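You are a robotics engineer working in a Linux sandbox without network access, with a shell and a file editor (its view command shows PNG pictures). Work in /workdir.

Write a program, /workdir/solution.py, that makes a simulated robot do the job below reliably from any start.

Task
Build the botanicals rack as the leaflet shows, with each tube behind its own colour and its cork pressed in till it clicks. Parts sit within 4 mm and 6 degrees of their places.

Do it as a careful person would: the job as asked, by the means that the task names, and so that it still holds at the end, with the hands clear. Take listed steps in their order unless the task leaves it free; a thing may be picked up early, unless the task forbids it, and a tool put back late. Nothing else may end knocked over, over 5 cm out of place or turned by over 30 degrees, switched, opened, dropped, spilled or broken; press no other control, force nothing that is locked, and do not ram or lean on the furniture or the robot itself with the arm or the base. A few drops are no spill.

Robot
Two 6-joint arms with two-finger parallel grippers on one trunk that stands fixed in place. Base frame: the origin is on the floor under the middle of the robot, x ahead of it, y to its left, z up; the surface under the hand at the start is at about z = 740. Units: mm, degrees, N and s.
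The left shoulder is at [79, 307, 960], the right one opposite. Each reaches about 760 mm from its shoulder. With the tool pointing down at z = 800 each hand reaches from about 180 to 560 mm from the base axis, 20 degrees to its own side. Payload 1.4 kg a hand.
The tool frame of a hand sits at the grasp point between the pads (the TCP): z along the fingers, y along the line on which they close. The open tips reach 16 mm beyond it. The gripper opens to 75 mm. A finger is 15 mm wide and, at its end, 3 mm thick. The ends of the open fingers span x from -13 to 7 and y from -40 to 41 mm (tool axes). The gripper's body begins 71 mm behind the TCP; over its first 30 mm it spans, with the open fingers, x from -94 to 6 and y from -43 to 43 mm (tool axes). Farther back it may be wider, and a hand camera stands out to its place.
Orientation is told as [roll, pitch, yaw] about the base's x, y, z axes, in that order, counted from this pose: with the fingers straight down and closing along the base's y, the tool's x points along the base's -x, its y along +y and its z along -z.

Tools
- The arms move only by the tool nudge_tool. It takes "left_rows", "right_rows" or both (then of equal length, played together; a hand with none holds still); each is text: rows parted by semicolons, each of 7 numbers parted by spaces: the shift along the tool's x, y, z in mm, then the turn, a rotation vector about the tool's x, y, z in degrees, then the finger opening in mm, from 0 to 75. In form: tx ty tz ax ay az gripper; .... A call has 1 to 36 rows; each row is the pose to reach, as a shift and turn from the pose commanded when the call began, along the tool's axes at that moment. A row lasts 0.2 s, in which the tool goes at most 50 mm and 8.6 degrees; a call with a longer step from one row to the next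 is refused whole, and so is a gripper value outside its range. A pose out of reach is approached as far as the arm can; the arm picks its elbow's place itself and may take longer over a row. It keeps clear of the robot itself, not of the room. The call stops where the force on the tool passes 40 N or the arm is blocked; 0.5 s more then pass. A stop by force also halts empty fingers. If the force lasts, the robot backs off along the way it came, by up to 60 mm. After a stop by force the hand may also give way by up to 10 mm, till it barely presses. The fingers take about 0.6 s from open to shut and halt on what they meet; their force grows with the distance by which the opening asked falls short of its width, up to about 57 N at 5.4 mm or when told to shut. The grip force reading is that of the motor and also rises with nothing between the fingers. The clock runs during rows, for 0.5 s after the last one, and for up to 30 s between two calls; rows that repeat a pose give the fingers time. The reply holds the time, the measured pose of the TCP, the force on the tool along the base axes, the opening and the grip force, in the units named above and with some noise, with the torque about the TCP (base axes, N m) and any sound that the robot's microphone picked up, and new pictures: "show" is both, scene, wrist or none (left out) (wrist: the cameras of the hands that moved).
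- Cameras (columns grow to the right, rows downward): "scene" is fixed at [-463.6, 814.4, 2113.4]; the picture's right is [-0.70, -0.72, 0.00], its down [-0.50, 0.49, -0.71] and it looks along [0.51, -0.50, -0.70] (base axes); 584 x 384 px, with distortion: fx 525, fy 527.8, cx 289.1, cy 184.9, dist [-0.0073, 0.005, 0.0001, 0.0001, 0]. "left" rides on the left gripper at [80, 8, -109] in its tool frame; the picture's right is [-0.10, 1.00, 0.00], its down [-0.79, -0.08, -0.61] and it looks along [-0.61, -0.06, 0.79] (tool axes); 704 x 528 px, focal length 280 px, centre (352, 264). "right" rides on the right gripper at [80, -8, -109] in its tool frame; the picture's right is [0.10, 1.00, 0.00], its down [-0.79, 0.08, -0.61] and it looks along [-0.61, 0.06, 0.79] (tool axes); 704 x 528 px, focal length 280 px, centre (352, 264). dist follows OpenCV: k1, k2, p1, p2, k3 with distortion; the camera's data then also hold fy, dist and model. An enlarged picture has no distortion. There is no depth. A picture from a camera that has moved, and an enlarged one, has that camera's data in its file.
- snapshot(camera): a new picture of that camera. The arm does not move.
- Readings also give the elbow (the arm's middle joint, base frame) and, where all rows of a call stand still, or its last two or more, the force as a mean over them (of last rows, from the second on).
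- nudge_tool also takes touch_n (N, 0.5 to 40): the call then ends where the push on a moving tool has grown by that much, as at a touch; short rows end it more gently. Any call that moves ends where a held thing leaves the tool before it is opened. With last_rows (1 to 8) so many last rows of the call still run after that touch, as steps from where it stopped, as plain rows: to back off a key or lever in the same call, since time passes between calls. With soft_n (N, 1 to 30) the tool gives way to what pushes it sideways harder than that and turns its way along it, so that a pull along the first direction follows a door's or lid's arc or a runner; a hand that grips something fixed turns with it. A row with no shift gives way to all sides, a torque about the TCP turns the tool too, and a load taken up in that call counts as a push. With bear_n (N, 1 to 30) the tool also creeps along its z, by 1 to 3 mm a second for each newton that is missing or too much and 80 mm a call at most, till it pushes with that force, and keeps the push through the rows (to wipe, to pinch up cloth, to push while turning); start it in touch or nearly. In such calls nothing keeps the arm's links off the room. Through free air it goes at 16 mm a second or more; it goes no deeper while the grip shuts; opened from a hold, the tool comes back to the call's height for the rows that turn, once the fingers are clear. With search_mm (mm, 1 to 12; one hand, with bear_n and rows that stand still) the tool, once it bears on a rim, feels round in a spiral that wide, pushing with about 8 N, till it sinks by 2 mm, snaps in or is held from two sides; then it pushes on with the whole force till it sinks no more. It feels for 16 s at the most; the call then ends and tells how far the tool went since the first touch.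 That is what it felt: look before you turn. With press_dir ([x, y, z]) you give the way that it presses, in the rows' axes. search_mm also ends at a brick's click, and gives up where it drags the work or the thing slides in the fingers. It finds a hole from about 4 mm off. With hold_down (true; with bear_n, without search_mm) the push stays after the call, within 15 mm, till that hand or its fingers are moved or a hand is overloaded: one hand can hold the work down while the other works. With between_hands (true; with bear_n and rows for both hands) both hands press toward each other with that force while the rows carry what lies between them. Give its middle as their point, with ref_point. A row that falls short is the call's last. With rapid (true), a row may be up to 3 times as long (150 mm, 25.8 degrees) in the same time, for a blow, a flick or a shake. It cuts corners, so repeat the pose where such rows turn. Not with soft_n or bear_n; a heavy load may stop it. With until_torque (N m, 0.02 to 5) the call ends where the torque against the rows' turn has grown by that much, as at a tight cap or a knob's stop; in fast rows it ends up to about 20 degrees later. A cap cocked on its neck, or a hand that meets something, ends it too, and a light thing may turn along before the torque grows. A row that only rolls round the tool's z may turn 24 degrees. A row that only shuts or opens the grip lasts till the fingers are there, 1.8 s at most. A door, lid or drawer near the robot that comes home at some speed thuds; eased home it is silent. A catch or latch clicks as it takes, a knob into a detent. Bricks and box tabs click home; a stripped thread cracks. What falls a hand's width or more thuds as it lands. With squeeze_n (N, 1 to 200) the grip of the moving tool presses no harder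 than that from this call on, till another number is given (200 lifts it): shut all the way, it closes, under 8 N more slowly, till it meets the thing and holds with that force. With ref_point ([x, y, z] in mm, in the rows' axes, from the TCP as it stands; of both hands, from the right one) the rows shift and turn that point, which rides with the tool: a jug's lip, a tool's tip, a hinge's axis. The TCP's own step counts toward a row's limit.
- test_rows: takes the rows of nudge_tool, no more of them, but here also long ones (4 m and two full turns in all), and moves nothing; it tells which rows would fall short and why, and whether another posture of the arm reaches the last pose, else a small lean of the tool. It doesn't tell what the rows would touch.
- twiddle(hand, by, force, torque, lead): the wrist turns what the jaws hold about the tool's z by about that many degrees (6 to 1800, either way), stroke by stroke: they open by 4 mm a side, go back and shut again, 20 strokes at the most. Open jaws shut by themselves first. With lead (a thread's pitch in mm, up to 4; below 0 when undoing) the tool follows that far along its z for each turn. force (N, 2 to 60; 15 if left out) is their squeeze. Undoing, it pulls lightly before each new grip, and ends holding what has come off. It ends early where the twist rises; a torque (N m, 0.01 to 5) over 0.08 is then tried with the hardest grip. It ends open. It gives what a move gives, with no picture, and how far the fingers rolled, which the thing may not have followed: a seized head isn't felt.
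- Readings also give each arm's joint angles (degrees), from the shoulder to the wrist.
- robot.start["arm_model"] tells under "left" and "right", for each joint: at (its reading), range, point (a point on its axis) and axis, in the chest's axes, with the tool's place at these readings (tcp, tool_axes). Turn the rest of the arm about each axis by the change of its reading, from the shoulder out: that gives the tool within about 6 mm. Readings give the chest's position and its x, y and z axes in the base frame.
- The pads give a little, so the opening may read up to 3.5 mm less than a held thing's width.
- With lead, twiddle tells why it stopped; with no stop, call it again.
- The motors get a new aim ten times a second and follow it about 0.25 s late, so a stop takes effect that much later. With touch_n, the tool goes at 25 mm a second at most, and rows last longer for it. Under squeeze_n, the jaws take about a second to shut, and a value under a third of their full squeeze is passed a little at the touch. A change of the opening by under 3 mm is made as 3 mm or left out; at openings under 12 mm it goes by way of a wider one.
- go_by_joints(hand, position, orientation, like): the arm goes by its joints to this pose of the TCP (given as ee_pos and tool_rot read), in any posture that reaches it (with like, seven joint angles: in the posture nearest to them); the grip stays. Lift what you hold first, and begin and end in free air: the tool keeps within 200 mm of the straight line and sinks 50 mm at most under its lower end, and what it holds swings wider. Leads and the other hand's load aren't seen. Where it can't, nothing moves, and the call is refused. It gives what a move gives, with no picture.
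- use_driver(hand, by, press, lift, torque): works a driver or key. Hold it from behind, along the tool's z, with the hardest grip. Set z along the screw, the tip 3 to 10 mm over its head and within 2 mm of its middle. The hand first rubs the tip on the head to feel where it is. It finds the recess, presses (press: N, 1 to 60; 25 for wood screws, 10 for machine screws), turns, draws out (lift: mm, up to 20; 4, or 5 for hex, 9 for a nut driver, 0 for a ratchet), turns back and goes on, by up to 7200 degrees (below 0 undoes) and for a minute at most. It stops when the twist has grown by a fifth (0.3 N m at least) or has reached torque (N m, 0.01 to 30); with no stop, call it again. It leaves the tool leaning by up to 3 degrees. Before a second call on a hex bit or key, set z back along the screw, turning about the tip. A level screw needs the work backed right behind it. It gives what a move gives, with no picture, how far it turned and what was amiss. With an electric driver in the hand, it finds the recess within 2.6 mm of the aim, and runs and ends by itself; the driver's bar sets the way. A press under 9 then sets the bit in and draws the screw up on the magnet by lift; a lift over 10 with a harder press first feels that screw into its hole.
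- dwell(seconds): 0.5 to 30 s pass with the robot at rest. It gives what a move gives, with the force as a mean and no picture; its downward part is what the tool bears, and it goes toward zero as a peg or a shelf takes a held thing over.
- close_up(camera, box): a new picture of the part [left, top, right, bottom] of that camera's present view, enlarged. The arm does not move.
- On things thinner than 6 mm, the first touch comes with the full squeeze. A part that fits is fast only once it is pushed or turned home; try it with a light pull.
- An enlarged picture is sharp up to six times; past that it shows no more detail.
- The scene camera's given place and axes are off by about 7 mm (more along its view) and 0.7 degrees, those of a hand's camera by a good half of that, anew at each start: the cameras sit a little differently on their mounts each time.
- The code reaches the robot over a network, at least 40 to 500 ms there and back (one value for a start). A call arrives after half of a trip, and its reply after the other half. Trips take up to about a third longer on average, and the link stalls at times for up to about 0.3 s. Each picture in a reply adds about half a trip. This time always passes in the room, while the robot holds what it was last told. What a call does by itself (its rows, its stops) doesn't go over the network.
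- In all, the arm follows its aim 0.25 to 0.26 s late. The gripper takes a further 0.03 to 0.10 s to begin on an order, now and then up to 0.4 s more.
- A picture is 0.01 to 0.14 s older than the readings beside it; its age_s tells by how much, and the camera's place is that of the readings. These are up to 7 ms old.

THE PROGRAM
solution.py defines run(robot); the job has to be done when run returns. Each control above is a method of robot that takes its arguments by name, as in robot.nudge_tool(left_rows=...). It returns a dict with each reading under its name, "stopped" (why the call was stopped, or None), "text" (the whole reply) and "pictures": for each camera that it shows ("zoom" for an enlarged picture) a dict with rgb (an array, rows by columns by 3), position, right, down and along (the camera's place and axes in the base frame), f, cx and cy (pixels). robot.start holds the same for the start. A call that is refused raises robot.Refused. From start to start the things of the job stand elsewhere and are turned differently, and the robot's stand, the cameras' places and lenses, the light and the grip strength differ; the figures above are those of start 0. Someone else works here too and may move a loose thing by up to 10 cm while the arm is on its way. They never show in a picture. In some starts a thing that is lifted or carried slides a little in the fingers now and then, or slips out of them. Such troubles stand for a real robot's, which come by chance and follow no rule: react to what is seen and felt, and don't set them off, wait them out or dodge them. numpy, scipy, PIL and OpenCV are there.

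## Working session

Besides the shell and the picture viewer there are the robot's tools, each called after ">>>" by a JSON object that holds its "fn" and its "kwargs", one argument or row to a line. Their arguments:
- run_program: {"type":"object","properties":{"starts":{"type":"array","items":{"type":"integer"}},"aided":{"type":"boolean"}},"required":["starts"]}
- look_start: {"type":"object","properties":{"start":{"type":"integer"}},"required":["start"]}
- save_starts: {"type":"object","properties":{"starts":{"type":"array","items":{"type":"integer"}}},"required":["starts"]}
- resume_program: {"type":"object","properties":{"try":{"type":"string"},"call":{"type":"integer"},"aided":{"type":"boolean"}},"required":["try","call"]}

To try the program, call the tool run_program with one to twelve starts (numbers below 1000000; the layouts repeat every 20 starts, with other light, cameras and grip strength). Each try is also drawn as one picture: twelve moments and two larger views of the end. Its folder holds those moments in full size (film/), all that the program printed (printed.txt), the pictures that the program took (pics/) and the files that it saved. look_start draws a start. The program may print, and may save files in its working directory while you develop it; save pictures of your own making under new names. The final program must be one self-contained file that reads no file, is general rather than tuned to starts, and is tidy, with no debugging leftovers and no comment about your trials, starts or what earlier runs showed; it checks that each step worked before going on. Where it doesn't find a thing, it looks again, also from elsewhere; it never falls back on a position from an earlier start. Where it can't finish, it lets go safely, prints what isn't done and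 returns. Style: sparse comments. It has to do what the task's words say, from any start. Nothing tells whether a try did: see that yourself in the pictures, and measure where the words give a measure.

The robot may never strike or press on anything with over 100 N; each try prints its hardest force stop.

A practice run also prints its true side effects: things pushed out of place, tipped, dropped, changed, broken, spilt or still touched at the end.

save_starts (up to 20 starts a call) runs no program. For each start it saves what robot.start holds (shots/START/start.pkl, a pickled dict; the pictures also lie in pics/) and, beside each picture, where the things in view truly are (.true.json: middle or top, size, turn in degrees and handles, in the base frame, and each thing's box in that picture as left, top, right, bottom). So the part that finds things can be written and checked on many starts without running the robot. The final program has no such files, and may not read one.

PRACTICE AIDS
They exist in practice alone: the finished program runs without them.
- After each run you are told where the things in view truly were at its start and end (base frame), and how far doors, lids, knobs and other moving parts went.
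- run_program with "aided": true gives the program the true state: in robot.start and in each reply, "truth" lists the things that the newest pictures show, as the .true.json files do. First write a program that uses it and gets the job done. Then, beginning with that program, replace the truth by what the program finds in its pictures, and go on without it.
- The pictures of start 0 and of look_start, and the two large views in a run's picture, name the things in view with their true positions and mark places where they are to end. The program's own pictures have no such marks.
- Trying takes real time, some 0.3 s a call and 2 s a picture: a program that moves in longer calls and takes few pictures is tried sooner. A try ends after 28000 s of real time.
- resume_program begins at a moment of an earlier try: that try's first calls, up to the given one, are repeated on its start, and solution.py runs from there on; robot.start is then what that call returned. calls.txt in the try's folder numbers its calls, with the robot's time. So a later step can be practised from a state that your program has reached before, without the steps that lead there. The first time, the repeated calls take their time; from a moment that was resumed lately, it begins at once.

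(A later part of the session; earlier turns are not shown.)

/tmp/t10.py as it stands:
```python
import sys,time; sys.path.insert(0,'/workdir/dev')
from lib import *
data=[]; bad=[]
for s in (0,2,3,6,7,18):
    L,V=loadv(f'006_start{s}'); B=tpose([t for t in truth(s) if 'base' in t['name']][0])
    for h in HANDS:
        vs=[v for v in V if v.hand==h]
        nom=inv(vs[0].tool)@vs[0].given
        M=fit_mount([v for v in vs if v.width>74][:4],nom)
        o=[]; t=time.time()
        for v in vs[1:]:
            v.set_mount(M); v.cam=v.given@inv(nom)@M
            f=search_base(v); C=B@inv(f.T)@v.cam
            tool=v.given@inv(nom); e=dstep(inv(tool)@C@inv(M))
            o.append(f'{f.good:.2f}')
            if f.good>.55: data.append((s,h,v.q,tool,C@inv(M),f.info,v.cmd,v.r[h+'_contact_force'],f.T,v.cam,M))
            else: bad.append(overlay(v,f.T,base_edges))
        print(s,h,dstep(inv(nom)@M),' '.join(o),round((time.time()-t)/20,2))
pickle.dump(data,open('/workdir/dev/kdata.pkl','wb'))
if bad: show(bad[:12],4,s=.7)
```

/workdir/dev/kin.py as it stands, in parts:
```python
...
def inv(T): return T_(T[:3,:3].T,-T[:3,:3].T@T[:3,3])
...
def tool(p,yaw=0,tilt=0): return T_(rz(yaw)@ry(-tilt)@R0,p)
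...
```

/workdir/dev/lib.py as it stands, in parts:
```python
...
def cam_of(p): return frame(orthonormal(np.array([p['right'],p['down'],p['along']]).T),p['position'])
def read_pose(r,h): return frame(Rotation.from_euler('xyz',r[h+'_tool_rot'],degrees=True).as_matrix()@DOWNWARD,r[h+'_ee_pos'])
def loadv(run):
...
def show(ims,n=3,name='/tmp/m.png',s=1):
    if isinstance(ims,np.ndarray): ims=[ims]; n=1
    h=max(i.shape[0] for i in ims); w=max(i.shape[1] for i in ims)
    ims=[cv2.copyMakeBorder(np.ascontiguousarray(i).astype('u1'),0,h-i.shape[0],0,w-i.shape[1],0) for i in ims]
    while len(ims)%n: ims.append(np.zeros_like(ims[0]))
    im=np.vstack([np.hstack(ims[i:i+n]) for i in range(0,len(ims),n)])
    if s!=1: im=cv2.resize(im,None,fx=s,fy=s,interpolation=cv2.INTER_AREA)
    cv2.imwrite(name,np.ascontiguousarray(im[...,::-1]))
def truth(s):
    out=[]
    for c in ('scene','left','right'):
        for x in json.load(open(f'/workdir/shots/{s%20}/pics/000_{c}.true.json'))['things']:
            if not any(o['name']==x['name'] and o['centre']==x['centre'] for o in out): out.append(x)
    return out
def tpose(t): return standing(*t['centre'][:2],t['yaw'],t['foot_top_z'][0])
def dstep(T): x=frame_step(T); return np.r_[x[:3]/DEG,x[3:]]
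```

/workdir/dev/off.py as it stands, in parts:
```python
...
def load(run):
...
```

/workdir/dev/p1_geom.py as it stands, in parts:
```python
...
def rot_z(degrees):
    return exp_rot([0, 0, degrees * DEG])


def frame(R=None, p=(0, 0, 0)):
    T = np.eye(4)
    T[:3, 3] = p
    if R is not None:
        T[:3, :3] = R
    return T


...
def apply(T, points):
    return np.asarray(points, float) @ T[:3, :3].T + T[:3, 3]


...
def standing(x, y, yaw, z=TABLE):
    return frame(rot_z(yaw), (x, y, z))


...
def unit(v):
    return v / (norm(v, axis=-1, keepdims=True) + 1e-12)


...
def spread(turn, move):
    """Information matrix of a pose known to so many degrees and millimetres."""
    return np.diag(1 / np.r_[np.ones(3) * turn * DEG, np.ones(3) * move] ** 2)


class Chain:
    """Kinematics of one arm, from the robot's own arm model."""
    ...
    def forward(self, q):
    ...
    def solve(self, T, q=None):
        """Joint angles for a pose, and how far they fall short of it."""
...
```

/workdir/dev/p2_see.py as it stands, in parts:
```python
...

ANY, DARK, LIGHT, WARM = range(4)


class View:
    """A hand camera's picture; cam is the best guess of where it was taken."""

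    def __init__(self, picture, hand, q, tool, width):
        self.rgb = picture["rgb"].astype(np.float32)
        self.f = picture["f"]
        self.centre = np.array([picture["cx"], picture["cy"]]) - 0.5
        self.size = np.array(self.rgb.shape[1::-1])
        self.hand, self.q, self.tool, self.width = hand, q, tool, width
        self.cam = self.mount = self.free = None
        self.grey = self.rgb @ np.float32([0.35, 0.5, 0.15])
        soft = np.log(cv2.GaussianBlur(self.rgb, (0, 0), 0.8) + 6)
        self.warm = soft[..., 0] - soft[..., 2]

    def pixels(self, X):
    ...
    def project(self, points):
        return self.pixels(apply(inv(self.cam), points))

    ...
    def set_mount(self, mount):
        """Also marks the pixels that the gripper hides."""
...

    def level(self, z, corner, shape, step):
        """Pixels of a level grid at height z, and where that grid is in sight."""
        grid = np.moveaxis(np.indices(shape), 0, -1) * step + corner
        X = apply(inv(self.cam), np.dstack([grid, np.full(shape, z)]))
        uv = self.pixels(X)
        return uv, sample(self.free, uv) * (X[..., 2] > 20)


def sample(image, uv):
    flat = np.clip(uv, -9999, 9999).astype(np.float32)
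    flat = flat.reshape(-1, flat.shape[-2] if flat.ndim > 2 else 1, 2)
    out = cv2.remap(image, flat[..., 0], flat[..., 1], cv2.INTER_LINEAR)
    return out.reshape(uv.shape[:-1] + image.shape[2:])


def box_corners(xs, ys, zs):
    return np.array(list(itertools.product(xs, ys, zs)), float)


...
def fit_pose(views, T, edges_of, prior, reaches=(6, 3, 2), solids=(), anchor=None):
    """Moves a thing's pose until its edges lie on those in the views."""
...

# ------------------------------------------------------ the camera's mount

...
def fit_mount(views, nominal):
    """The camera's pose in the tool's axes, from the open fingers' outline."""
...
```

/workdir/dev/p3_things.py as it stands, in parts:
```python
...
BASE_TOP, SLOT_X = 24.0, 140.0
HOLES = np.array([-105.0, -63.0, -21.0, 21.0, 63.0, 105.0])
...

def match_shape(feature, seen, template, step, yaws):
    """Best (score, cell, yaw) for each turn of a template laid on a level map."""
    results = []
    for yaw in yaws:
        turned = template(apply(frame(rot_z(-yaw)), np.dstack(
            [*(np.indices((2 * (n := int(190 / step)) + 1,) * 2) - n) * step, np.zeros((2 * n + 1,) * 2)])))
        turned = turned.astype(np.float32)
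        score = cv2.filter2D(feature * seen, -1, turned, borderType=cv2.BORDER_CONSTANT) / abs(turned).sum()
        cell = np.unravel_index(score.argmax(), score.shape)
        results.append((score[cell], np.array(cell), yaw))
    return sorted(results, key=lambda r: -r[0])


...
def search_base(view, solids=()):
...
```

View /tmp/m.png

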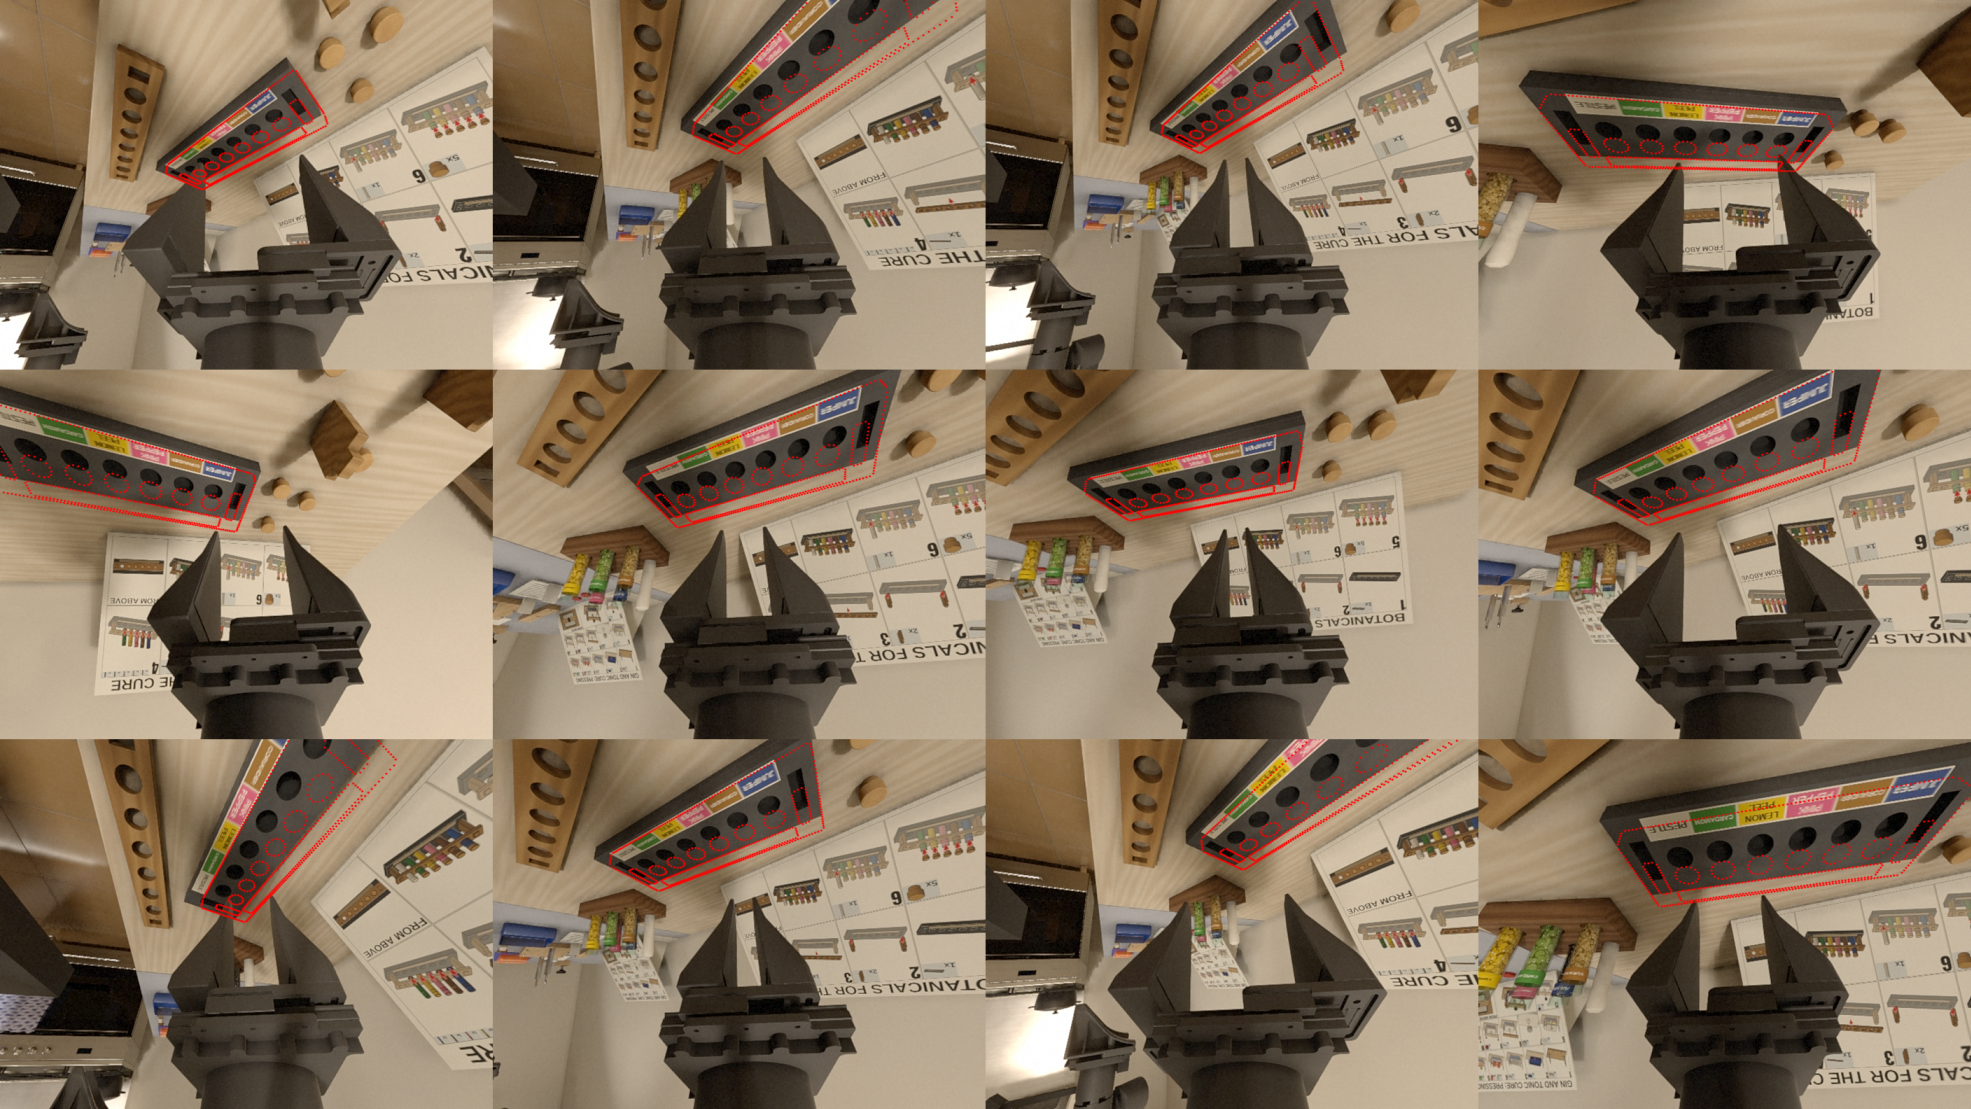

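```bash
cd /workdir/dev; cat > /tmp/t11.py <<'E'
import sys,time; sys.path.insert(0,'/workdir/dev')
from lib import *
data=pickle.load(open('/workdir/dev/kdata.pkl','rb'))
st=pickle.load(open('/workdir/shots/0/start.pkl','rb'))
for key in [(0,'left'),(2,'left'),(3,'right'),(18,'left'),(18,'right'),(7,'left'),(6,'left')]:
    K=Chain(st,key[1]); print(key)
    for s,h,q,tool,true,info,cmd,F,*_ in [d for d in data if d[:2]==key][:12]:
        q0,_=K.solve(tool,q); q1,e=K.solve(true,q); qc,_=K.solve(cmd,q)
        print(q0.round(0),'dq',q1-q0,'cmd',(qc-q0).round(1),'dp',(true[:3,3]-tool[:3,3]).round(1))
E
python3 /tmp/t11.py | cut -c1-170
```

```text
(0, 'left')
[ 33.  30.  80.  65.  88. -21.] dq [ 0.94 -1.21  1.93 -1.19  1.7   0.53] cmd [ 0.1 -0.4 -0.4  0.5 -0.2 -0.4] dp [-3.6  0.4 -0.2]
[ 44.  48.  55.  67. 102.  48.] dq [ 0.51 -0.42  1.32 -0.72  1.57 -0.16] cmd [ 0.1 -0.7 -0.2  0.4 -0.1  0.2] dp [-1.2  1.8 -2.4]
[31. 41. 62. 65. 91.  2.] dq [ 0.79 -0.84  1.56 -0.77  1.54 -0.03] cmd [-0.1 -1.  -0.1  0.  -0.8 -0.2] dp [-3.2 -0.1 -0.5]
[49. 56. 49. 72. 92. 27.] dq [ 0.38 -0.54  1.88 -1.35  1.74 -0.26] cmd [ 0.3 -0.6  0.2  0.1 -0.2  0.4] dp [ 0.5  2.8 -4.2]
[46. 52. 45. 78. 90. -4.] dq [ 0.88 -0.97  2.43 -1.54  1.74 -0.02] cmd [-0.1 -1.5 -0.   0.2 -0.6 -0.4] dp [-2.5 -0.1 -2.7]
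[ 39.  36.  70.  55.  78. -33.] dq [ 0.53 -0.06  0.22  0.02  1.56 -0.24] cmd [ 0.1 -1.   0.4 -0.1 -0.6 -0.3] dp [-0.5  0.8 -0.9]
(2, 'left')
[ 39.  25.  88.  41.  80. -19.] dq [-1.31  3.64 -4.53  5.81  0.85 -0.95] cmd [ 0.2  0.9 -0.6  0.5  0.2 -0.3] dp [ 5.2 13.  -9.1]
[ 32.  32.  67.  74.  86. -24.] dq [-0.7   4.32 -6.05  6.03  1.11 -0.59] cmd [ 0.1  0.8 -1.1  1.2  1.  -0. ] dp [ 2.3  8.6 -1.9]
[34. 52. 45. 77. 90.  6.] dq [-0.4   5.07 -8.15  7.52  1.21 -0.5 ] cmd [ 0.1  1.4 -2.2  2.   0.5  0.1] dp [-2.  10.  -3.5]
[ 32.  15.  93.  41. 103.  21.] dq [-0.77  3.15 -2.96  3.83  0.63 -0.81] cmd [ 0.1 -0.  -0.3  0.7  1.   0.2] dp [  1.8   8.4 -10.3]
[ 28.  35.  64.  57.  83. -14.] dq [-0.95  5.59 -8.11  7.46  0.8  -0.65] cmd [ 0.1  1.  -0.9  1.   0.6 -0.4] dp [ 4.  10.  -8.8]
[ 35.  46.  51.  77.  86. -36.] dq [ -1.26   7.11 -11.71   9.47   0.82  -0.91] cmd [ 0.2  0.9 -1.   1.3  0.8 -0.1] dp [ 5.1 12.  -2.7]
[34. 27. 90. 35. 96. 13.] dq [-1.16  3.08 -3.53  4.51  0.68 -0.91] cmd [ 0.2  0.6 -0.6  0.6  0.7 -0.4] dp [ 3.2 12.2 -9.5]
[ 28.  15.  99.  30.  78. -15.] dq [-7.92  7.08 -9.78 11.26 -7.92 -7.8 ] cmd [-0.2  0.2 -0.9  1.1  0.7 -0.3] dp [21.5 38.5 -8.5]
[ 18.  15.  97.  46.  83. -15.] dq [-0.3   3.76 -4.34  4.93  0.93 -0.19] cmd [-0.1  0.9 -1.3  1.3  0.9 -0.2] dp [ 0.4  5.  -5.9]
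[ 38.  29.  81.  47.  80. -20.] dq [-0.98  3.96 -5.37  6.34  0.94 -0.88] cmd [ 0.1  0.8 -0.9  1.2  0.7 -0.2] dp [ 3.8 11.2 -7.5]
[27. 38. 54. 79. 91. 15.] dq [-0.51  5.96 -9.35  7.78  0.95 -0.55] cmd [ 0.3  1.  -1.2  1.1  1.1  0.7] dp [ 1.8  6.9 -2.3]
[32. 39. 64. 60. 92. 12.] dq [-0.96  4.21 -5.98  6.08  1.   -0.71] cmd [ 0.3  0.5 -0.8  0.9  1.  -0.2] dp [ 2.5 11.6 -6.3]
(3, 'right')
[ 23.   5. 113.  43.  74. -40.] dq [-2.35  1.09 -1.05  2.67 -2.26  2.58] cmd [-0.1 -0.5 -1.   0.7 -1.2 -0.3] dp [-4.4 -7.7 -1.6]
[  8.  -0. 111.  51.  81. -29.] dq [-1.71  1.48 -1.57  2.34 -2.21  2.97] cmd [-0.8 -0.6 -0.7  1.  -1.5 -0.6] dp [-3.5 -1.1 -0.5]
[ 6. 22. 86. 72. 91. 15.] dq [-1.3   1.64 -2.3   2.39 -1.75  3.42] cmd [-0.5  0.  -1.2  1.3 -0.7 -0. ] dp [0.9 0.2 1.7]
[ 19.  31.  76.  72.  91. -23.] dq [-0.22  6.01 -8.69  6.35 -2.2   4.8 ] cmd [-0.1 -0.2 -1.   0.9 -1.2 -0.7] dp [ 3.5 10.1 -1.4]
[ 15.   0. 106.  57.  96.  16.] dq [-1.62  1.14 -0.89  1.64 -2.2   2.93] cmd [-0.7 -0.8 -0.5  0.6 -0.8  0. ] dp [-2.  -0.6 -2.1]
[11. 28. 74. 74. 91. -2.] dq [-1.38  1.93 -2.66  2.73 -1.87  3.32] cmd [-0.5  0.1 -1.2  1.2 -1.2 -0.4] dp [-0.6 -1.   0. ]
[40. 12. 98. 45. 93.  4.] dq [-2.02 -0.06  1.08  1.09 -2.39  2.53] cmd [-0.3 -1.2 -0.5  0.3 -0.6  0. ] dp [-4.4 -9.4 -6.5]
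[46. 12. 99. 44. 99. 18.] dq [-1.8  -0.06  1.06  1.19 -2.09  2.76] cmd [-0.2 -0.9 -1.   0.8 -0.6 -0. ] dp [-3.7 -9.4 -6.9]
[  7.  -1. 111.  55.  85. -22.] dq [-1.61  1.32 -1.4   2.13 -2.09  3.09] cmd [-0.6 -0.1 -0.9  0.8 -1.4 -0.5] dp [-3.4 -0.2 -0.2]
[ 16.  21.  88.  62. 101.  46.] dq [-1.73  1.83 -2.13  2.51 -1.97  3.16] cmd [-0.2 -0.3 -1.   1.  -0.8 -0.1] dp [ 1.4 -3.6 -1.8]
[ 34.   9. 105.  52. 106.  45.] dq [-1.97  0.25  0.51  0.96 -1.9   2.73] cmd [-0.2 -1.2 -0.6  0.6 -0.7 -0.4] dp [-2.2 -6.8 -4.5]
[39. 27. 79. 59. 94. 11.] dq [-1.7   0.08  0.85  1.18 -1.79  2.97] cmd [-0.1 -0.4 -1.3  1.2 -0.8 -0.2] dp [-3.6 -8.9 -5. ]
(18, 'left')
[40. 21. 98. 27. 95.  6.] dq [ 0.72 -0.32  0.23 -0.22  1.43 -0.64] cmd [-0.3 -1.5  0.3  0.1 -0.3  0.4] dp [-0.8 -0.7  1.7]
[ 46.  36.  71.  53.  80. -25.] dq [ 0.47  0.39 -1.35  1.02  1.5  -0.26] cmd [ 0.1 -0.1 -1.3  0.9 -0.8 -0.3] dp [ 1.6 -0.6  3. ]
[44. 62. 35. 66. 96. 17.] dq [ 0.75 -0.85  1.96 -1.59  1.48 -0.5 ] cmd [ 0.   0.2 -1.8  1.1 -0.4  0.3] dp [-1.2 -2.  -1. ]
[ 43.  54.  43.  57. 115.  40.] dq [ 0.57 -0.63  1.54 -1.39  1.48 -0.66] cmd [ 0.2 -0.1 -1.2  1.  -0.2  0.5] dp [-0.6 -0.9  0. ]
[ 43.  25.  80.  44.  78. -20.] dq [ 0.09  1.2  -2.94  2.28  1.02 -0.48] cmd [-0.2 -0.5 -0.4  0.5 -1.  -0.4] dp [ 4.  -0.2  4.2]
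[36. 58. 34. 64. 97. 14.] dq [ 0.48 -1.23  2.49 -1.92  1.38 -0.7 ] cmd [ 0.3 -0.3 -0.5  0.4 -0.1  0.8] dp [ 0.4 -0.4  0.2]
[ 36.  31.  75.  51.  82. -19.] dq [ 0.59  0.54 -1.38  0.87  1.21 -0.54] cmd [ 0.  -1.2 -0.3  0.4 -0.8  0.2] dp [ 1.3 -2.1  2.2]
[49. 53. 41. 72. 88. -8.] dq [ 0.71  2.27 -4.74  2.7   1.46 -0.04] cmd [ 0.3 -1.   0.2  0.2 -0.3  0.3] dp [ 0.6 -3.6  2.2]
[26. 31. 82. 35. 91.  0.] dq [ 0.54 -0.26  0.01 -0.1   1.29 -0.61] cmd [ 0.3 -1.1 -0.1  0.2 -0.6  0.8] dp [ 0.3 -0.6  2.3]
[ 45.  30.  86.  27.  83. -10.] dq [ 0.6  -0.26 -0.07  0.22  1.63 -0.42] cmd [ 0.3 -0.4 -0.5 -0.3 -0.5  0.3] dp [-0.4 -0.1  2. ]
[44. 53. 48. 56. 97. 15.] dq [ 0.51 -0.49  1.14 -1.08  1.51 -0.51] cmd [ 0.3 -0.6  0.4 -0.4 -0.6 -0.2] dp [ 0.3 -0.2 -0.4]
[ 36.  42.  61.  63.  82. -31.] dq [ 0.63  0.35 -0.95  0.16  1.27 -0.46] cmd [-0.1 -1.3 -0.1  0.5 -0.9 -0. ] dp [ 1.9 -2.8  1.8]
(18, 'right')
[ 22.  13.  99.  51.  83. -26.] dq [  3.1   15.03 -27.24  20.29  -1.1    3.52] cmd [ 0.1  0.1 -0.8  0.5 -1.3  0. ] dp [17.9 36.2 27.4]
[ 34.  25.  87.  35. 104.  20.] dq [-0.89  1.38 -1.84  2.24 -0.87 -1.49] cmd [-0.2 -0.3 -0.7  0.8 -0.5  0.2] dp [ 1.9 -5.8 -3.8]
[30. 48. 39. 72. 89. -4.] dq [-0.52  4.67 -8.55  5.68 -0.45 -1.16] cmd [-0.3  0.6 -2.1  1.8 -1.2 -0.2] dp [ 2.6 -3.3 -1.9]
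[ 30.  16. 103.  34. 112.  34.] dq [-0.32  0.77 -0.82  1.63 -0.26 -0.97] cmd [-0.3 -1.2 -0.3  1.1 -0.8  0.3] dp [-1.9 -3.6 -2.9]
[23. 26. 81. 58. 99. 26.] dq [-0.32  1.46 -2.11  2.27 -0.34 -1.  ] cmd [-0.4 -0.  -0.8  1.  -1.1 -0.3] dp [-0.3 -2.2 -0.9]
[ 30.   3. 118.  24.  94.   3.] dq [-0.43  0.72 -1.31  2.51 -0.03 -0.79] cmd [-0.2 -0.9  0.3 -0.1 -1.5 -0.2] dp [-1.4 -4.6 -0.9]
[ 30.   6. 108.  29.  96.   6.] dq [-0.11  1.06 -1.34  2.02 -0.16 -0.92] cmd [-0.4 -0.2 -0.6  0.8 -0.7  0.6] dp [-1.  -1.7 -2.5]
[ 38.  27.  78.  48. 118.  43.] dq [-0.83  1.6  -2.18  2.26 -0.7  -1.33] cmd [-0.2 -0.4 -0.   0.5 -0.4  0.4] dp [ 2.3 -5.1 -3.5]
[ 36.   6. 111.  26.  93.   2.] dq [-0.35  1.84 -3.77  4.88 -0.2  -0.6 ] cmd [-0.5 -1.1 -0.2  1.  -1.3 -0.1] dp [ 0.4 -2.6  1.9]
[ 35.  13. 102.  31.  82. -14.] dq [-0.52  1.7  -2.74  3.36 -0.36 -1.1 ] cmd [-0.4 -0.2 -0.7  0.9 -1.2 -0. ] dp [ 1.8 -3.2 -1.2]
[ 28.  41.  55.  66.  82. -26.] dq [-0.63  4.2  -7.35  5.42 -0.69 -1.15] cmd [-0.2  0.6 -1.7  1.3 -0.7 -0. ] dp [ 4.4 -2.3 -0.8]
[ 25.  26.  85.  52. 108.  43.] dq [-0.31  1.65 -2.42  2.73 -0.48 -0.83] cmd [-0.3 -0.7 -0.3  0.8 -0.8  0.2] dp [-0.9 -1.9 -1.5]
(7, 'left')
[45.  9. 97. 60. 88. -6.] dq [ 2.03 -2.05  2.39 -1.98  3.23  1.75] cmd [ 0.1  0.6 -0.4 -0.4  0.  -0.1] dp [-4.4 -0.8  0.6]
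[ 43.  13. 102.  52.  88. -10.] dq [ 1.89 -1.56  1.75 -1.62  2.96  1.47] cmd [-0.4  0.2  0.5 -0.5 -0.4 -0.2] dp [-3.4 -1.8  1.3]
[51. 37. 70. 57. 92.  7.] dq [ 1.15 -0.96  1.57 -1.48  2.47  0.89] cmd [-0.1  0.6 -0.5  0.4 -0.   0. ] dp [-2.  -1.7  0.5]
[ 38.  17.  97.  48.  84. -21.] dq [ 1.3  -1.12  1.29 -1.35  2.42  0.93] cmd [-0.4  0.8 -0.9  0.7 -0.3 -0. ] dp [-1.7 -1.5  1.4]
[ 38.  11. 104.  38.  78. -23.] dq [ 1.02 -1.21  1.48 -1.53  2.46  0.82] cmd [-0.  -0.3  0.1 -0.2 -0.5 -0. ] dp [-0.9  0.2  0.9]
[ 43. -11. 123.  40.  67. -37.] dq [ 1.84 -2.    1.72 -1.47  3.19  1.27] cmd [-0.   0.  -0.1  0.4 -0.2  0.1] dp [-2.8  1.1  0. ]
[ 51.  45.  51.  81.  89. -12.] dq [ 0.71 -0.92  1.68 -1.72  1.81  0.66] cmd [ 0.   0.4 -0.4  0.6 -0.1  0.4] dp [ 0.5 -1.5 -0.5]
[ 50.  35.  71.  73.  89. -36.] dq [ 1.7  -1.64  2.58 -2.5   2.67  1.43] cmd [-0.1  0.1  0.3 -0.1  0.1  0.1] dp [-3.5 -3.2  0.6]
[ 55.   9. 107.  58.  87. -25.] dq [ 1.93 -1.08  1.41 -1.6   3.13  1.84] cmd [-0.1 -0.3  0.2 -0.1 -0.2  0.4] dp [-1.8 -1.2 -0.2]
[ 41.   6. 111.  48.  84. -22.] dq [ 1.99 -1.82  1.93 -1.77  3.15  1.47] cmd [-0.4 -0.1 -0.2  0.4 -0.6  0.2] dp [-3.2 -0.9  1.2]
[38. 16. 99. 45. 92.  4.] dq [ 1.41 -1.33  1.52 -1.4   2.63  1.  ] cmd [-0.3 -0.1 -0.8  0.6 -0.4 -0.1] dp [-2.2 -1.4  2. ]
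[ 38.  24.  87.  66.  89. -27.] dq [-0.05  2.09 -3.4   1.88  0.92 -0.03] cmd [ 0.   0.4 -0.4  0.4 -0.1  0. ] dp [ 7.4 -1.9  2.2]
(6, 'left')
[27. 41. 54. 68. 93. 11.] dq [-0.75 -1.04  2.18 -0.87 -0.68 -2.13] cmd [ 0.2  0.8 -0.7  0.4  0.7  0.5] dp [-1.3  7.1 -2. ]
[51. 55. 38. 69. 97. 22.] dq [-0.52 -2.05  4.48 -1.91 -0.2  -2.17] cmd [ 0.   0.6 -0.2  0.2  0.4  0.1] dp [ 0.2  8.7 -3.2]
[46. 42. 51. 69. 99. 26.] dq [-0.57 -1.75  3.5  -1.41 -0.31 -2.15] cmd [ 0.1  0.4 -0.3  0.3  0.5  0.4] dp [-1.   8.7 -2.5]
[ 25.  31.  72.  69.  84. -32.] dq [-0.61 -1.74  3.38 -1.89 -0.52 -2.26] cmd [ 0.4 -0.1 -0.3  0.4  0.3  0.5] dp [-2.7  5.9 -3.3]
[ 47.  27.  83.  51. 105.  37.] dq [-0.46 -1.33  2.83 -1.44 -0.12 -2.09] cmd [ 0.2  0.8 -0.3 -0.2  0.7  0.3] dp [-2.1  8.6 -3.9]
[26. 47. 51. 79. 92. 41.] dq [-0.36 -1.04  2.11 -0.97 -0.23 -1.86] cmd [ 0.1  0.2 -0.   0.4  0.1  0.4] dp [-2.3  4.6 -1.1]
[ 42.  31.  76.  70.  88. -35.] dq [-0.66 -1.37  2.92 -1.61  0.07 -2.02] cmd [ 0.3  0.9 -1.1  0.5  0.6  0.1] dp [ 0.1  7.7 -3.6]
[ 36.  17.  98.  48. 103.  35.] dq [-0.28 -1.07  2.28 -1.23 -0.21 -1.98] cmd [-0.2  0.1 -0.7  0.8  0.1  0.2] dp [-4.   5.9 -3.9]
[35. 31. 77. 70. 90. 25.] dq [-0.26 -1.7   3.22 -1.79  0.14 -1.64] cmd [-0.2  0.6 -0.6  0.6 -0.1 -0.1] dp [-3.7  6.5 -3. ]
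[32. 24. 87. 56. 88. -7.] dq [-0.72 -1.28  2.8  -1.69 -0.54 -2.41] cmd [-0.  -0.5  0.3 -0.2  0.2  0.1] dp [-1.9  7.1 -4.2]
[43. 36. 69. 56. 97. 23.] dq [-0.57 -1.2   2.61 -1.18 -0.26 -2.15] cmd [ 0.1  0.5 -0.6  0.5  0.5  0.4] dp [-1.   8.3 -3.1]
[45. 44. 49. 78. 94. 23.] dq [-0.58 -2.74  5.22 -2.55 -0.01 -2.05] cmd [ 0.   1.  -1.5  1.  -0.  -0.2] dp [-1.4  9.7 -2.2]
```

```bash
cd /workdir/dev; cat > /tmp/t12.py <<'E'
import sys,time; sys.path.insert(0,'/workdir/dev')
from lib import *
data=pickle.load(open('/workdir/dev/kdata.pkl','rb'))
st=pickle.load(open('/workdir/shots/0/start.pkl','rb'))
for key in [(2,'left'),(3,'left'),(3,'right'),(18,'left'),(18,'right'),(7,'left'),(6,'left')]:
    K=Chain(st,key[1]); rows=[]
    D=[d for d in data if d[:2]==key]
    for s,h,q,tool,true,info,cmd,F,*_ in D:
        e=dstep(inv(tool)@true); _,P,A=K.forward(q)
        rows.append((e,tool[:3,:3]@e[:3],true[:3,3]-tool[:3,3],A.T,np.cross(A,tool[:3,3]-P).T*DEG,q,tool))
    med=np.median([r[0] for r in rows],0); rows=[r for r in rows if norm((r[0]-med)[:3])<2 and norm((r[0]-med)[3:])<12]
    print(key,len(rows),'tool',np.mean([r[0] for r in rows],0),np.std([r[0] for r in rows],0),'world sd',np.std([np.r_[r[1],r[2]] for r in rows],0))
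    A=np.vstack([r[3] for r in rows]); y=np.concatenate([r[1] for r in rows]); x=np.linalg.lstsq(A,y,rcond=1e-3)[0]
    print('   rot by joint offsets',x,'res',(A@x-y).reshape(-1,3).std(0))
    if key in((2,'left'),(3,'right')):
        for r in rows: print('     ',r[5].round(0),r[0],r[2])
E
python3 /tmp/t12.py | cut -c1-190
```

```text
(2, 'left') 6 tool [-0.    4.62 -0.58  7.9   8.12  3.56] [0.76 0.27 0.39 2.55 2.14 1.57] world sd [0.57 0.39 0.27 2.45 2.46 2.67]
   rot by joint offsets [0.37 1.51 1.51 1.51 1.3  0.43] res [0.18 0.17 0.13]
      [ 39.  24.  88.  40.  80. -19.] [ 0.27  4.84 -1.08 12.13 10.87  3.74] [ 5.24 12.98 -9.14]
      [ 32.  32.  67.  74.  86. -24.] [ 0.67  4.36 -0.34  6.09  6.75  1.06] [ 2.29  8.65 -1.93]
      [34. 52. 45. 77. 90.  6.] [-1.65  4.31  0.15  6.87  7.8   2.68] [-2.    9.96 -3.46]
      [ 28.  35.  64.  57.  83. -14.] [ 0.1   4.94 -0.79  7.32 10.08  6.22] [ 4.04 10.02 -8.77]
      [ 18.  15.  97.  46.  83. -15.] [ 0.13  4.41 -0.6   4.65  4.41  4.3 ] [ 0.38  5.01 -5.85]
      [ 38.  29.  81.  47.  80. -20.] [ 0.47  4.88 -0.81 10.33  8.82  3.36] [ 3.75 11.21 -7.49]
(3, 'left') 12 tool [-0.98  1.58  2.76  3.13  5.61  3.91] [0.86 0.52 0.38 1.35 2.07 1.08] world sd [0.51 0.29 0.2  1.83 2.11 1.18]
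   rot by joint offsets [ 0.07  0.64  0.64  0.64  0.9  -2.57] res [0.28 0.23 0.2 ]
(3, 'right') 15 tool [-1.4   1.96  4.56  5.73 -2.51  1.41] [0.98 0.63 0.35 4.02 2.92 1.75] world sd [0.83 0.58 0.61 1.59 3.79 2.47]
   rot by joint offsets [-0.8   0.71  0.71  0.71 -1.8   3.87] res [0.14 0.17 0.18]
      [  8.  -0. 111.  51.  81. -29.] [-2.41  0.92  4.98  3.35  1.29 -0.67] [-3.45 -1.07 -0.53]
      [ 6. 22. 86. 72. 91. 15.] [-1.21  2.16  4.73 -0.89  0.31 -1.65] [0.92 0.19 1.65]
      [ 15.   0. 106.  57.  96.  16.] [-1.05  2.44  4.31  2.57 -0.61  1.39] [-2.02 -0.56 -2.13]
      [11. 28. 74. 74. 91. -2.] [-1.81  1.99  4.68  0.83 -0.82 -0.04] [-0.63 -0.98  0.01]
      [40. 12. 99. 45. 93.  4.] [-1.36  2.29  4.32 10.97 -5.09  2.1 ] [-4.4  -9.45 -6.47]
      [46. 11. 99. 44. 99. 18.] [-0.5   2.72  4.07  9.86 -6.65  2.9 ] [-3.73 -9.4  -6.9 ]
      [  7.  -1. 111.  55.  85. -22.] [-2.25  1.17  4.87  3.    1.56 -0.7 ] [-3.45 -0.18 -0.16]
      [ 34.   9. 105.  52. 106.  45.] [ 0.55  2.55  4.16  2.15 -7.03  4.19] [-2.17 -6.81 -4.53]
      [39. 27. 79. 58. 94. 11.] [-0.87  2.42  4.5   8.42 -6.1   2.78] [-3.57 -8.86 -4.96]
      [ 29.  14. 104.  36. 101.  19.] [-0.92  2.49  3.88  6.14 -4.74  3.75] [-3.03 -5.3  -6.08]
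      [ 43.  41.  57.  81.  90. -26.] [-2.78  1.25  4.95 10.63 -1.83  3.21] [ -1.93 -10.56  -3.4 ]
      [ 26. -11. 126.  35.  79. -21.] [-2.16  1.28  4.74  8.91  0.72 -0.55] [-5.65 -5.6  -4.11]
      [ 28.   6. 113.  37.  89.  -4.] [-1.56  1.82  4.63  8.51 -3.46  0.75] [-4.46 -6.96 -4.07]
      [ 38.  30.  80.  65.  87. -32.] [-2.85  1.07  5.14 10.5  -0.46  1.57] [-3.04 -9.86 -2.57]
      [29. 32. 71. 72. 95. 38.] [ 0.23  2.75  4.43  0.96 -4.7   2.16] [-1.46 -4.56 -2.18]
(18, 'left') 13 tool [-0.98 -0.23  0.96 -1.52 -0.27 -0.99] [0.22 0.7  0.22 1.57 1.52 0.98] world sd [0.11 0.26 0.27 1.38 1.12 1.4 ]
   rot by joint offsets [ 1.4  -0.07 -0.07 -0.07  1.72  0.27] res [0.19 0.25 0.22]
(18, 'right') 18 tool [ 0.18  1.74 -0.86  1.08 -3.78  1.5 ] [0.68 0.38 0.38 1.17 1.53 1.6 ] world sd [0.37 0.28 0.15 1.68 1.51 1.4 ]
   rot by joint offsets [-0.    0.64  0.64  0.64 -0.24 -0.58] res [0.21 0.29 0.15]
(7, 'left') 12 tool [-2.45 -0.64  0.3  -0.13 -2.49 -0.92] [0.45 0.72 0.23 1.22 1.11 0.75] world sd [0.17 0.4  0.26 1.25 1.03 0.69]
   rot by joint offsets [ 0.47 -0.44 -0.44 -0.44  2.43  0.24] res [0.13 0.36 0.12]
(6, 'left') 13 tool [0.02 0.09 1.61 4.8  6.07 2.05] [0.19 0.3  0.16 1.61 2.41 0.86] world sd [0.49 0.22 0.12 1.27 1.39 1.01]
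   rot by joint offsets [-0.73  0.01  0.01  0.01 -0.28 -2.3 ] res [0.21 0.24 0.13]
```

```bash
cd /workdir/dev; cat > /tmp/t13.py <<'E'
import sys,time; sys.path.insert(0,'/workdir/dev')
from lib import *
from collections import defaultdict
S=defaultdict(list); out=[]
for s in (0,2,3,6,7,18):
    L,V=loadv(f'006_start{s}'); TT=truth(s); B=tpose([t for t in TT if 'base' in t['name']][0])
    for h in HANDS:
        vs=[v for v in V if v.hand==h]
        nom=inv(vs[0].tool)@vs[0].given
        M=fit_mount([v for v in vs if v.width>74][:4],nom); k=0
        for v in vs[1:]:
            v.set_mount(M); v.cam=v.given@inv(nom)@M
            f=search_base(v)
            if f.good<.74 or f.count<200: continue
            v.cam=B@inv(f.T)@v.cam; k+=1
            if k>5: break
            uv,seen=v.level(TABLE,np.array([220.,-350]),(60,120),6); px=sample(v.rgb,uv)[seen>.9]; g=px@[.35,.5,.15]
            tab=np.median(px[(g>np.percentile(g,45))&(g<np.percentile(g,80))],0); S['tab'].append(tab)
            def add(n,P):
                uv=v.project(P); ok=sample(v.free,uv)>.9
                if ok.sum()>len(P)/2:
                    c=np.log((np.median(sample(v.rgb,uv)[ok],0)+4)/(tab+4)); S[n].append([c@[.35,.5,.15],c[0]-c[1],c[1]-c[2]])
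            for n,x in zip('blue brown pink yellow green white'.split(),HOLES): add('L'+n,apply(B,box_corners(x+np.arange(-16,17,4),[-43,-41,-29,-27],[24])))
            add('base',apply(B,box_corners(np.arange(-100,100,10),[25,35],[24])))
            e=v.cam[:3,3]
            for t in TT:
                T=tpose(t); n=t['name']; d=unit((e-T[:3,3])*[1,1,0])
                if norm(e-T[:3,3])>450: continue
                if 'rail' in n: add(n,apply(T,box_corners(np.arange(-140,140,10),[-19,19],[12])))
                if 'block' in n: add(n,apply(T,box_corners(np.arange(-70,70,10),[-50,50],[36])))
                if n=='cork': add('corktop',apply(T,box_corners([-4,0,4],[-4,0,4],[26]))); add('corkside',T[:3,3]+d*13+box_corners([0],[0],[17,18,19,20]))
                if 'side' in n: add('sidetop',apply(T,box_corners([-2,2],[-6,0,6],[92]))); add('side',apply(T,box_corners([0],[-10,0,10],[30,40,50])))
                if 'tube' in n or 'pestle' in n: add(n+'band',T[:3,3]+d*12+box_corners([0],[0],[92,94,102,104]));add(n+'body',T[:3,3]+d*12+box_corners([0],[0],np.arange(50,80,2)))
for n,x in S.items(): print(f'{n:22s}',len(x),*np.percentile(x,[5,50,95],axis=0).T)
E
python3 /tmp/t13.py
```

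```text
tab                    50 [ 95.79 126.12 158.57] [ 77.45 107.05 136.33] [ 51.09  78.72 106.39]
Lblue                  44 [-1.31 -0.8  -0.48] [-0.43 -0.33 -0.18] [-0.88 -0.72 -0.59]
Lbrown                 46 [-0.85 -0.44 -0.07] [0.19 0.26 0.37] [0.38 0.62 0.81]
Lpink                  50 [-0.47 -0.07  0.38] [0.29 0.5  0.73] [-0.43 -0.31 -0.23]
Lyellow                48 [-0.3  -0.06  0.51] [-0.02  0.07  0.1 ] [0.92 1.33 1.71]
base                   50 [-1.29 -0.97 -0.54] [-0.18 -0.08 -0.02] [-0.24 -0.13 -0.07]
sidetop                5 [-0.37 -0.18 -0.02] [0.12 0.14 0.19] [0.16 0.2  0.32]
side                   6 [-1.83 -1.43 -0.65] [0.23 0.41 0.51] [0.36 0.63 0.68]
holed rail             27 [-0.55 -0.36 -0.14] [0.13 0.21 0.27] [0.14 0.39 0.48]
corkside               51 [-1.76 -0.92 -0.2 ] [0.16 0.33 0.52] [0.28 0.59 0.87]
corktop                53 [-0.46  0.04  0.49] [0.1  0.15 0.24] [0.23 0.29 0.45]
Lgreen                 48 [-0.9  -0.56 -0.02] [-0.82 -0.71 -0.58] [0.55 0.72 0.87]
Lwhite                 44 [0.03 0.32 0.81] [-0.14 -0.07 -0.05] [-0.18 -0.08 -0.03]
coriander tubeband     17 [-0.54 -0.26  0.11] [0.09 0.21 0.27] [0.25 0.6  0.72]
coriander tubebody     14 [-0.52 -0.37  0.03] [0.07 0.13 0.16] [0.4  0.48 0.66]
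pestleband             14 [-0.19  0.27  0.76] [-0.13 -0.06 -0.02] [-0.2  -0.1  -0.01]
pestlebody             13 [-0.52  0.17  0.7 ] [-0.13 -0.07  0.08] [-0.19 -0.09  0.14]
juniper tubeband       10 [-1.26 -0.85  0.23] [-0.32 -0.15 -0.11] [-0.82 -0.48 -0.26]
juniper tubebody       10 [-2.27 -1.29  0.29] [-0.1   0.01  0.05] [-0.43 -0.16  0.24]
cardamom tubebody      8 [-0.93 -0.64 -0.1 ] [-0.3  -0.25  0.12] [0.38 0.73 0.94]
lemon peel tubeband    3 [-0.48 -0.34 -0.21] [-0.29  0.11  0.14] [1.16 1.52 2.34]
lemon peel tubebody    3 [-0.6  -0.35 -0.12] [0.15 0.17 0.23] [0.75 1.62 1.69]
cardamom tubeband      7 [-0.66 -0.48 -0.16] [-0.69 -0.39 -0.32] [0.36 0.54 0.81]
pink pepper tubeband   4 [-0.55 -0.28  0.08] [0.26 0.8  0.86] [-0.73 -0.61 -0.37]
pink pepper tubebody   5 [-2.02 -1.21 -0.29] [0.26 0.87 1.62] [-0.3  -0.21 -0.1 ]
filling block          6 [-0.89 -0.8  -0.45] [0.24 0.26 0.28] [0.22 0.27 0.32]
```

```bash
cd /workdir/dev; python3 - <<'E'
s=open('p2_see.py').read()
s=s.replace('''        soft = np.log(cv2.GaussianBlur(self.rgb, (0, 0), 0.8) + 6)
        self.warm = soft[..., 0] - soft[..., 2]
''','''        soft = np.log(cv2.GaussianBlur(self.rgb, (0, 0), 0.9) + 4)
        self.tones = soft @ np.float32([[0.35, 1, 0], [0.5, -1, 1], [0.15, 0, -1]])
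        self.warm = self.tones[..., 1] + self.tones[..., 2]
        self.table, self.maps = None, {}
''')
s=s.replace('''    def level(self, z,''','''    def table_tone(self):
        """Brightness, red over green and green over blue (logarithms) of the bare table."""
        uv, seen = self.level(TABLE, np.array([230.0, -420.0]), (55, 140), 6)
        tones = sample(self.tones, uv)[seen > 0.9]
        if len(tones) < 60:
            tones = self.tones.reshape(-1, 3)[::50]
        low, high = np.percentile(tones[:, 0], [45, 85])
        return np.median(tones[(tones[:, 0] >= low) & (tones[:, 0] <= high)], 0)

    def colour(self, name):
        """How well each pixel fits a colour, from -1 to 1, judged against the table."""
        if name not in self.maps:
            if self.table is None:
                self.table = self.table_tone()
            fit = np.min(COLOURS[name](*np.moveaxis(self.tones - self.table, -1, 0)), axis=0)
            self.maps[name] = np.clip(fit * 10, -1, 1).astype(np.float32)
        return self.maps[name]

    def level(self, z,''')
s=s.replace('''ANY, DARK, LIGHT, WARM = range(4)
''','''ANY, DARK, LIGHT, WARM = range(4)
COLOURS = {
    "slate": lambda v, r, g: (-0.4 - v, 0.1 - r - g, r + 0.35, g + 0.45),
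    "wood": lambda v, r, g: (r + g - 0.25, 2 * r - 0.06, g - 0.02, (1.05 - g) / 2),
    "blue": lambda v, r, g: (-0.38 - g, -0.05 - r),
    "brown": lambda v, r, g: (r - 0.08, g - 0.3, 0.95 - g),
    "pink": lambda v, r, g: (r - 0.2, -0.05 - g),
    "yellow": lambda v, r, g: (g - 0.85, r + 0.2, 0.25 - r),
    "green": lambda v, r, g: (-0.22 - r, g - 0.15),
    "white": lambda v, r, g: (v + 0.7, -0.06 - r - g, r + 0.3, g + 0.35),
}
''')
s=s.replace('''# ------------------------------------------------------ the camera's mount''','''def search(views, probes, low, high, step, yaws, count=3, apart=25):
    """Best (score, pose) places for a thing, told by probes (colour, point, weight)."""
    pad = int(max(norm(p[:2]) for _, p, _ in probes) / step) + 2
    shape = np.int32((np.array(high) - low) / step) + 1
    levels = {}
    for name, z in {(name, p[2]) for name, p, _ in probes}:
        total, votes = 0, 0
        for view in views:
            uv, seen = view.level(TABLE + z, np.array(low) - pad * step, tuple(shape + 2 * pad), step)
            total, votes = total + sample(view.colour(name), uv) * seen, votes + seen
        levels[name, z] = total / np.maximum(votes, 1)
    scores = np.zeros((len(yaws), *shape), np.float32)
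    for score, yaw in zip(scores, yaws):
        cells = np.int32(np.round(apply(frame(rot_z(yaw)), [p for _, p, _ in probes]) / step)) + pad
        for (name, p, weight), (i, j, _) in zip(probes, cells):
            score += weight * levels[name, p[2]][i:i + shape[0], j:j + shape[1]]
    best, turn = cv2.GaussianBlur(scores.max(0), (0, 0), 0.7), scores.argmax(0)
    found = []
    for _ in range(count):
        i, j = np.unravel_index(best.argmax(), best.shape)
        found.append((best[i, j] / sum(abs(w) for _, _, w in probes),
                      standing(low[0] + i * step, low[1] + j * step, yaws[turn[i, j]])))
        cv2.circle(best, (int(j), int(i)), int(apart / step), -1e3, -1)
    return found


def probes_at(name, weight, xs, ys, zs):
    return [(name, tuple(p), weight) for p in box_corners(xs, ys, zs)]


# ------------------------------------------------------ the camera's mount''')
open('p2_see.py','w').write(s)
s=open('p3_things.py').read()
s=s[:s.index('def match_shape')]+'''LABELS = ("blue", "brown", "pink", "yellow", "green", "white")
BASE_PROBES = (
    [p for name, x in zip(LABELS, HOLES) for p in probes_at(name, 1, (x - 8, x + 8), (-39, -31), [BASE_TOP])]
    + probes_at("slate", 0.6, np.linspace(-145, 145, 7), (-12, 15, 38), [BASE_TOP])
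    + probes_at("slate", -0.6, np.linspace(-120, 120, 4), (-75, 75), [0]))
AREA = np.array([170.0, -620.0]), np.array([700.0, 520.0])


def search_base(view, solids=()):
    best = None
    for _, T in search([view], BASE_PROBES, (220, -300), (680, 260), 4, np.arange(0, 360, 3), 2):
        fit = fit_pose([view], T, base_edges, spread(4, 20), (14, 10, 7, 5, 3, 2, 2), solids)
        if best is None or fit.good * fit.count > best.good * best.count:
            best = fit
    return best
'''
open('p3_things.py','w').write(s)
E
python3 /tmp/t10.py; cat > /tmp/t14.py <<'E'
import sys,time; sys.path.insert(0,'/workdir/dev')
from lib import *
o=[]
for s in range(0,20,2):
    d=pickle.load(open(f'/workdir/shots/{s}/start.pkl','rb'))
    for h in HANDS:
        v=View(d['pictures'][h],h,None,read_pose(d,h),75); v.cam=cam_of(d['pictures'][h]); v.set_mount(inv(v.tool)@v.cam)
        m=np.dstack([v.colour('wood')*127+128,v.colour('white')*60+60,v.grey])[:400]
        if h=='left' or s<4: o.append(m)
show(o,4,s=.65)
E
python3 /tmp/t14.py
```

```text
0 left [-0.01 -0.19 -0.34 -2.61  2.49 -7.03] 0.87 0.89 0.90 0.87 0.88 0.88 0.89 0.89 0.91 0.85 0.87 0.88 0.91 1.00 0.76 0.87 0.90 1.00 0.86 0.88 0.2
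0 right [ 0.04  0.06  0.3   0.25 -0.13 -6.92] 0.83 0.91 0.95 0.91 0.86 0.89 0.84 0.94 0.85 0.82 0.82 0.86 0.89 0.88 0.87 0.83 0.87 0.94 0.86 0.94 0.18
2 left [-0.21  0.02  0.02  5.9   1.62 -1.75] 1.00 1.00 1.00 1.00 1.00 1.00 1.00 1.00 0.93 1.00 0.99 0.99 1.00 1.00 1.00 1.00 1.00 1.00 1.00 1.00 0.18
2 right [ 0.16 -0.04 -0.11 -0.54  2.35 -1.17] 0.96 0.97 0.97 0.95 0.94 0.98 1.00 0.97 0.90 0.98 0.98 0.92 0.95 0.86 0.95 0.95 1.00 0.97 0.85 0.99 0.18
3 left [-0.03  0.    0.13  1.98 -1.54 -2.61] 1.00 1.00 1.00 1.00 1.00 1.00 0.68 0.98 1.00 1.00 1.00 1.00 1.00 1.00 1.00 1.00 1.00 1.00 0.99 1.00 0.19
3 right [-0.17 -0.01  0.14 -0.5  -2.74 -3.34] 0.99 1.00 0.96 0.95 0.94 0.95 0.95 1.00 1.00 0.96 0.97 1.00 1.00 1.00 1.00 0.99 0.99 0.97 1.00 1.00 0.19
6 left [ 0.19  0.05  0.16 -3.35  3.68  0.21] 0.86 0.83 0.85 0.82 0.85 0.82 0.79 0.83 0.84 0.85 0.85 0.82 0.84 0.84 0.84 0.83 0.82 0.82 0.87 0.81 0.18
6 right [-0.05 -0.01  0.01  1.3  -3.83 -0.01] 0.85 0.87 0.87 0.73 0.86 0.92 0.96 0.86 0.87 0.91 0.87 0.98 0.89 0.73 0.97 0.97 0.91 0.86 0.94 0.97 0.14
7 left [ 0.18 -0.09 -0.08  1.93 -2.57 -2.7 ] 0.87 0.86 0.88 0.90 0.89 0.91 0.90 0.86 0.84 0.94 0.86 0.80 0.86 0.89 0.92 0.92 0.90 0.86 0.85 0.87 0.13
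7 right [-0.11 -0.17 -0.36  1.13  0.04  8.18] 0.95 0.98 0.99 0.97 0.99 0.97 0.99 0.94 0.99 0.98 0.97 0.97 0.92 0.99 0.94 1.00 0.95 0.98 0.98 0.99 0.12
18 left [-0.14 -0.09 -0.31  3.96  2.72 -2.38] 0.95 0.92 0.97 0.95 0.86 0.96 0.95 0.87 0.89 0.94 0.92 0.97 0.90 0.91 0.97 0.97 0.95 0.93 0.96 0.98 0.12
18 right [ 0.29 -0.15 -0.31  0.27  5.07  7.05] 0.74 0.83 0.95 0.91 0.78 0.86 0.86 0.90 0.93 0.88 0.93 0.78 0.92 0.96 0.79 0.92 0.74 0.96 0.80 0.90 0.13
```

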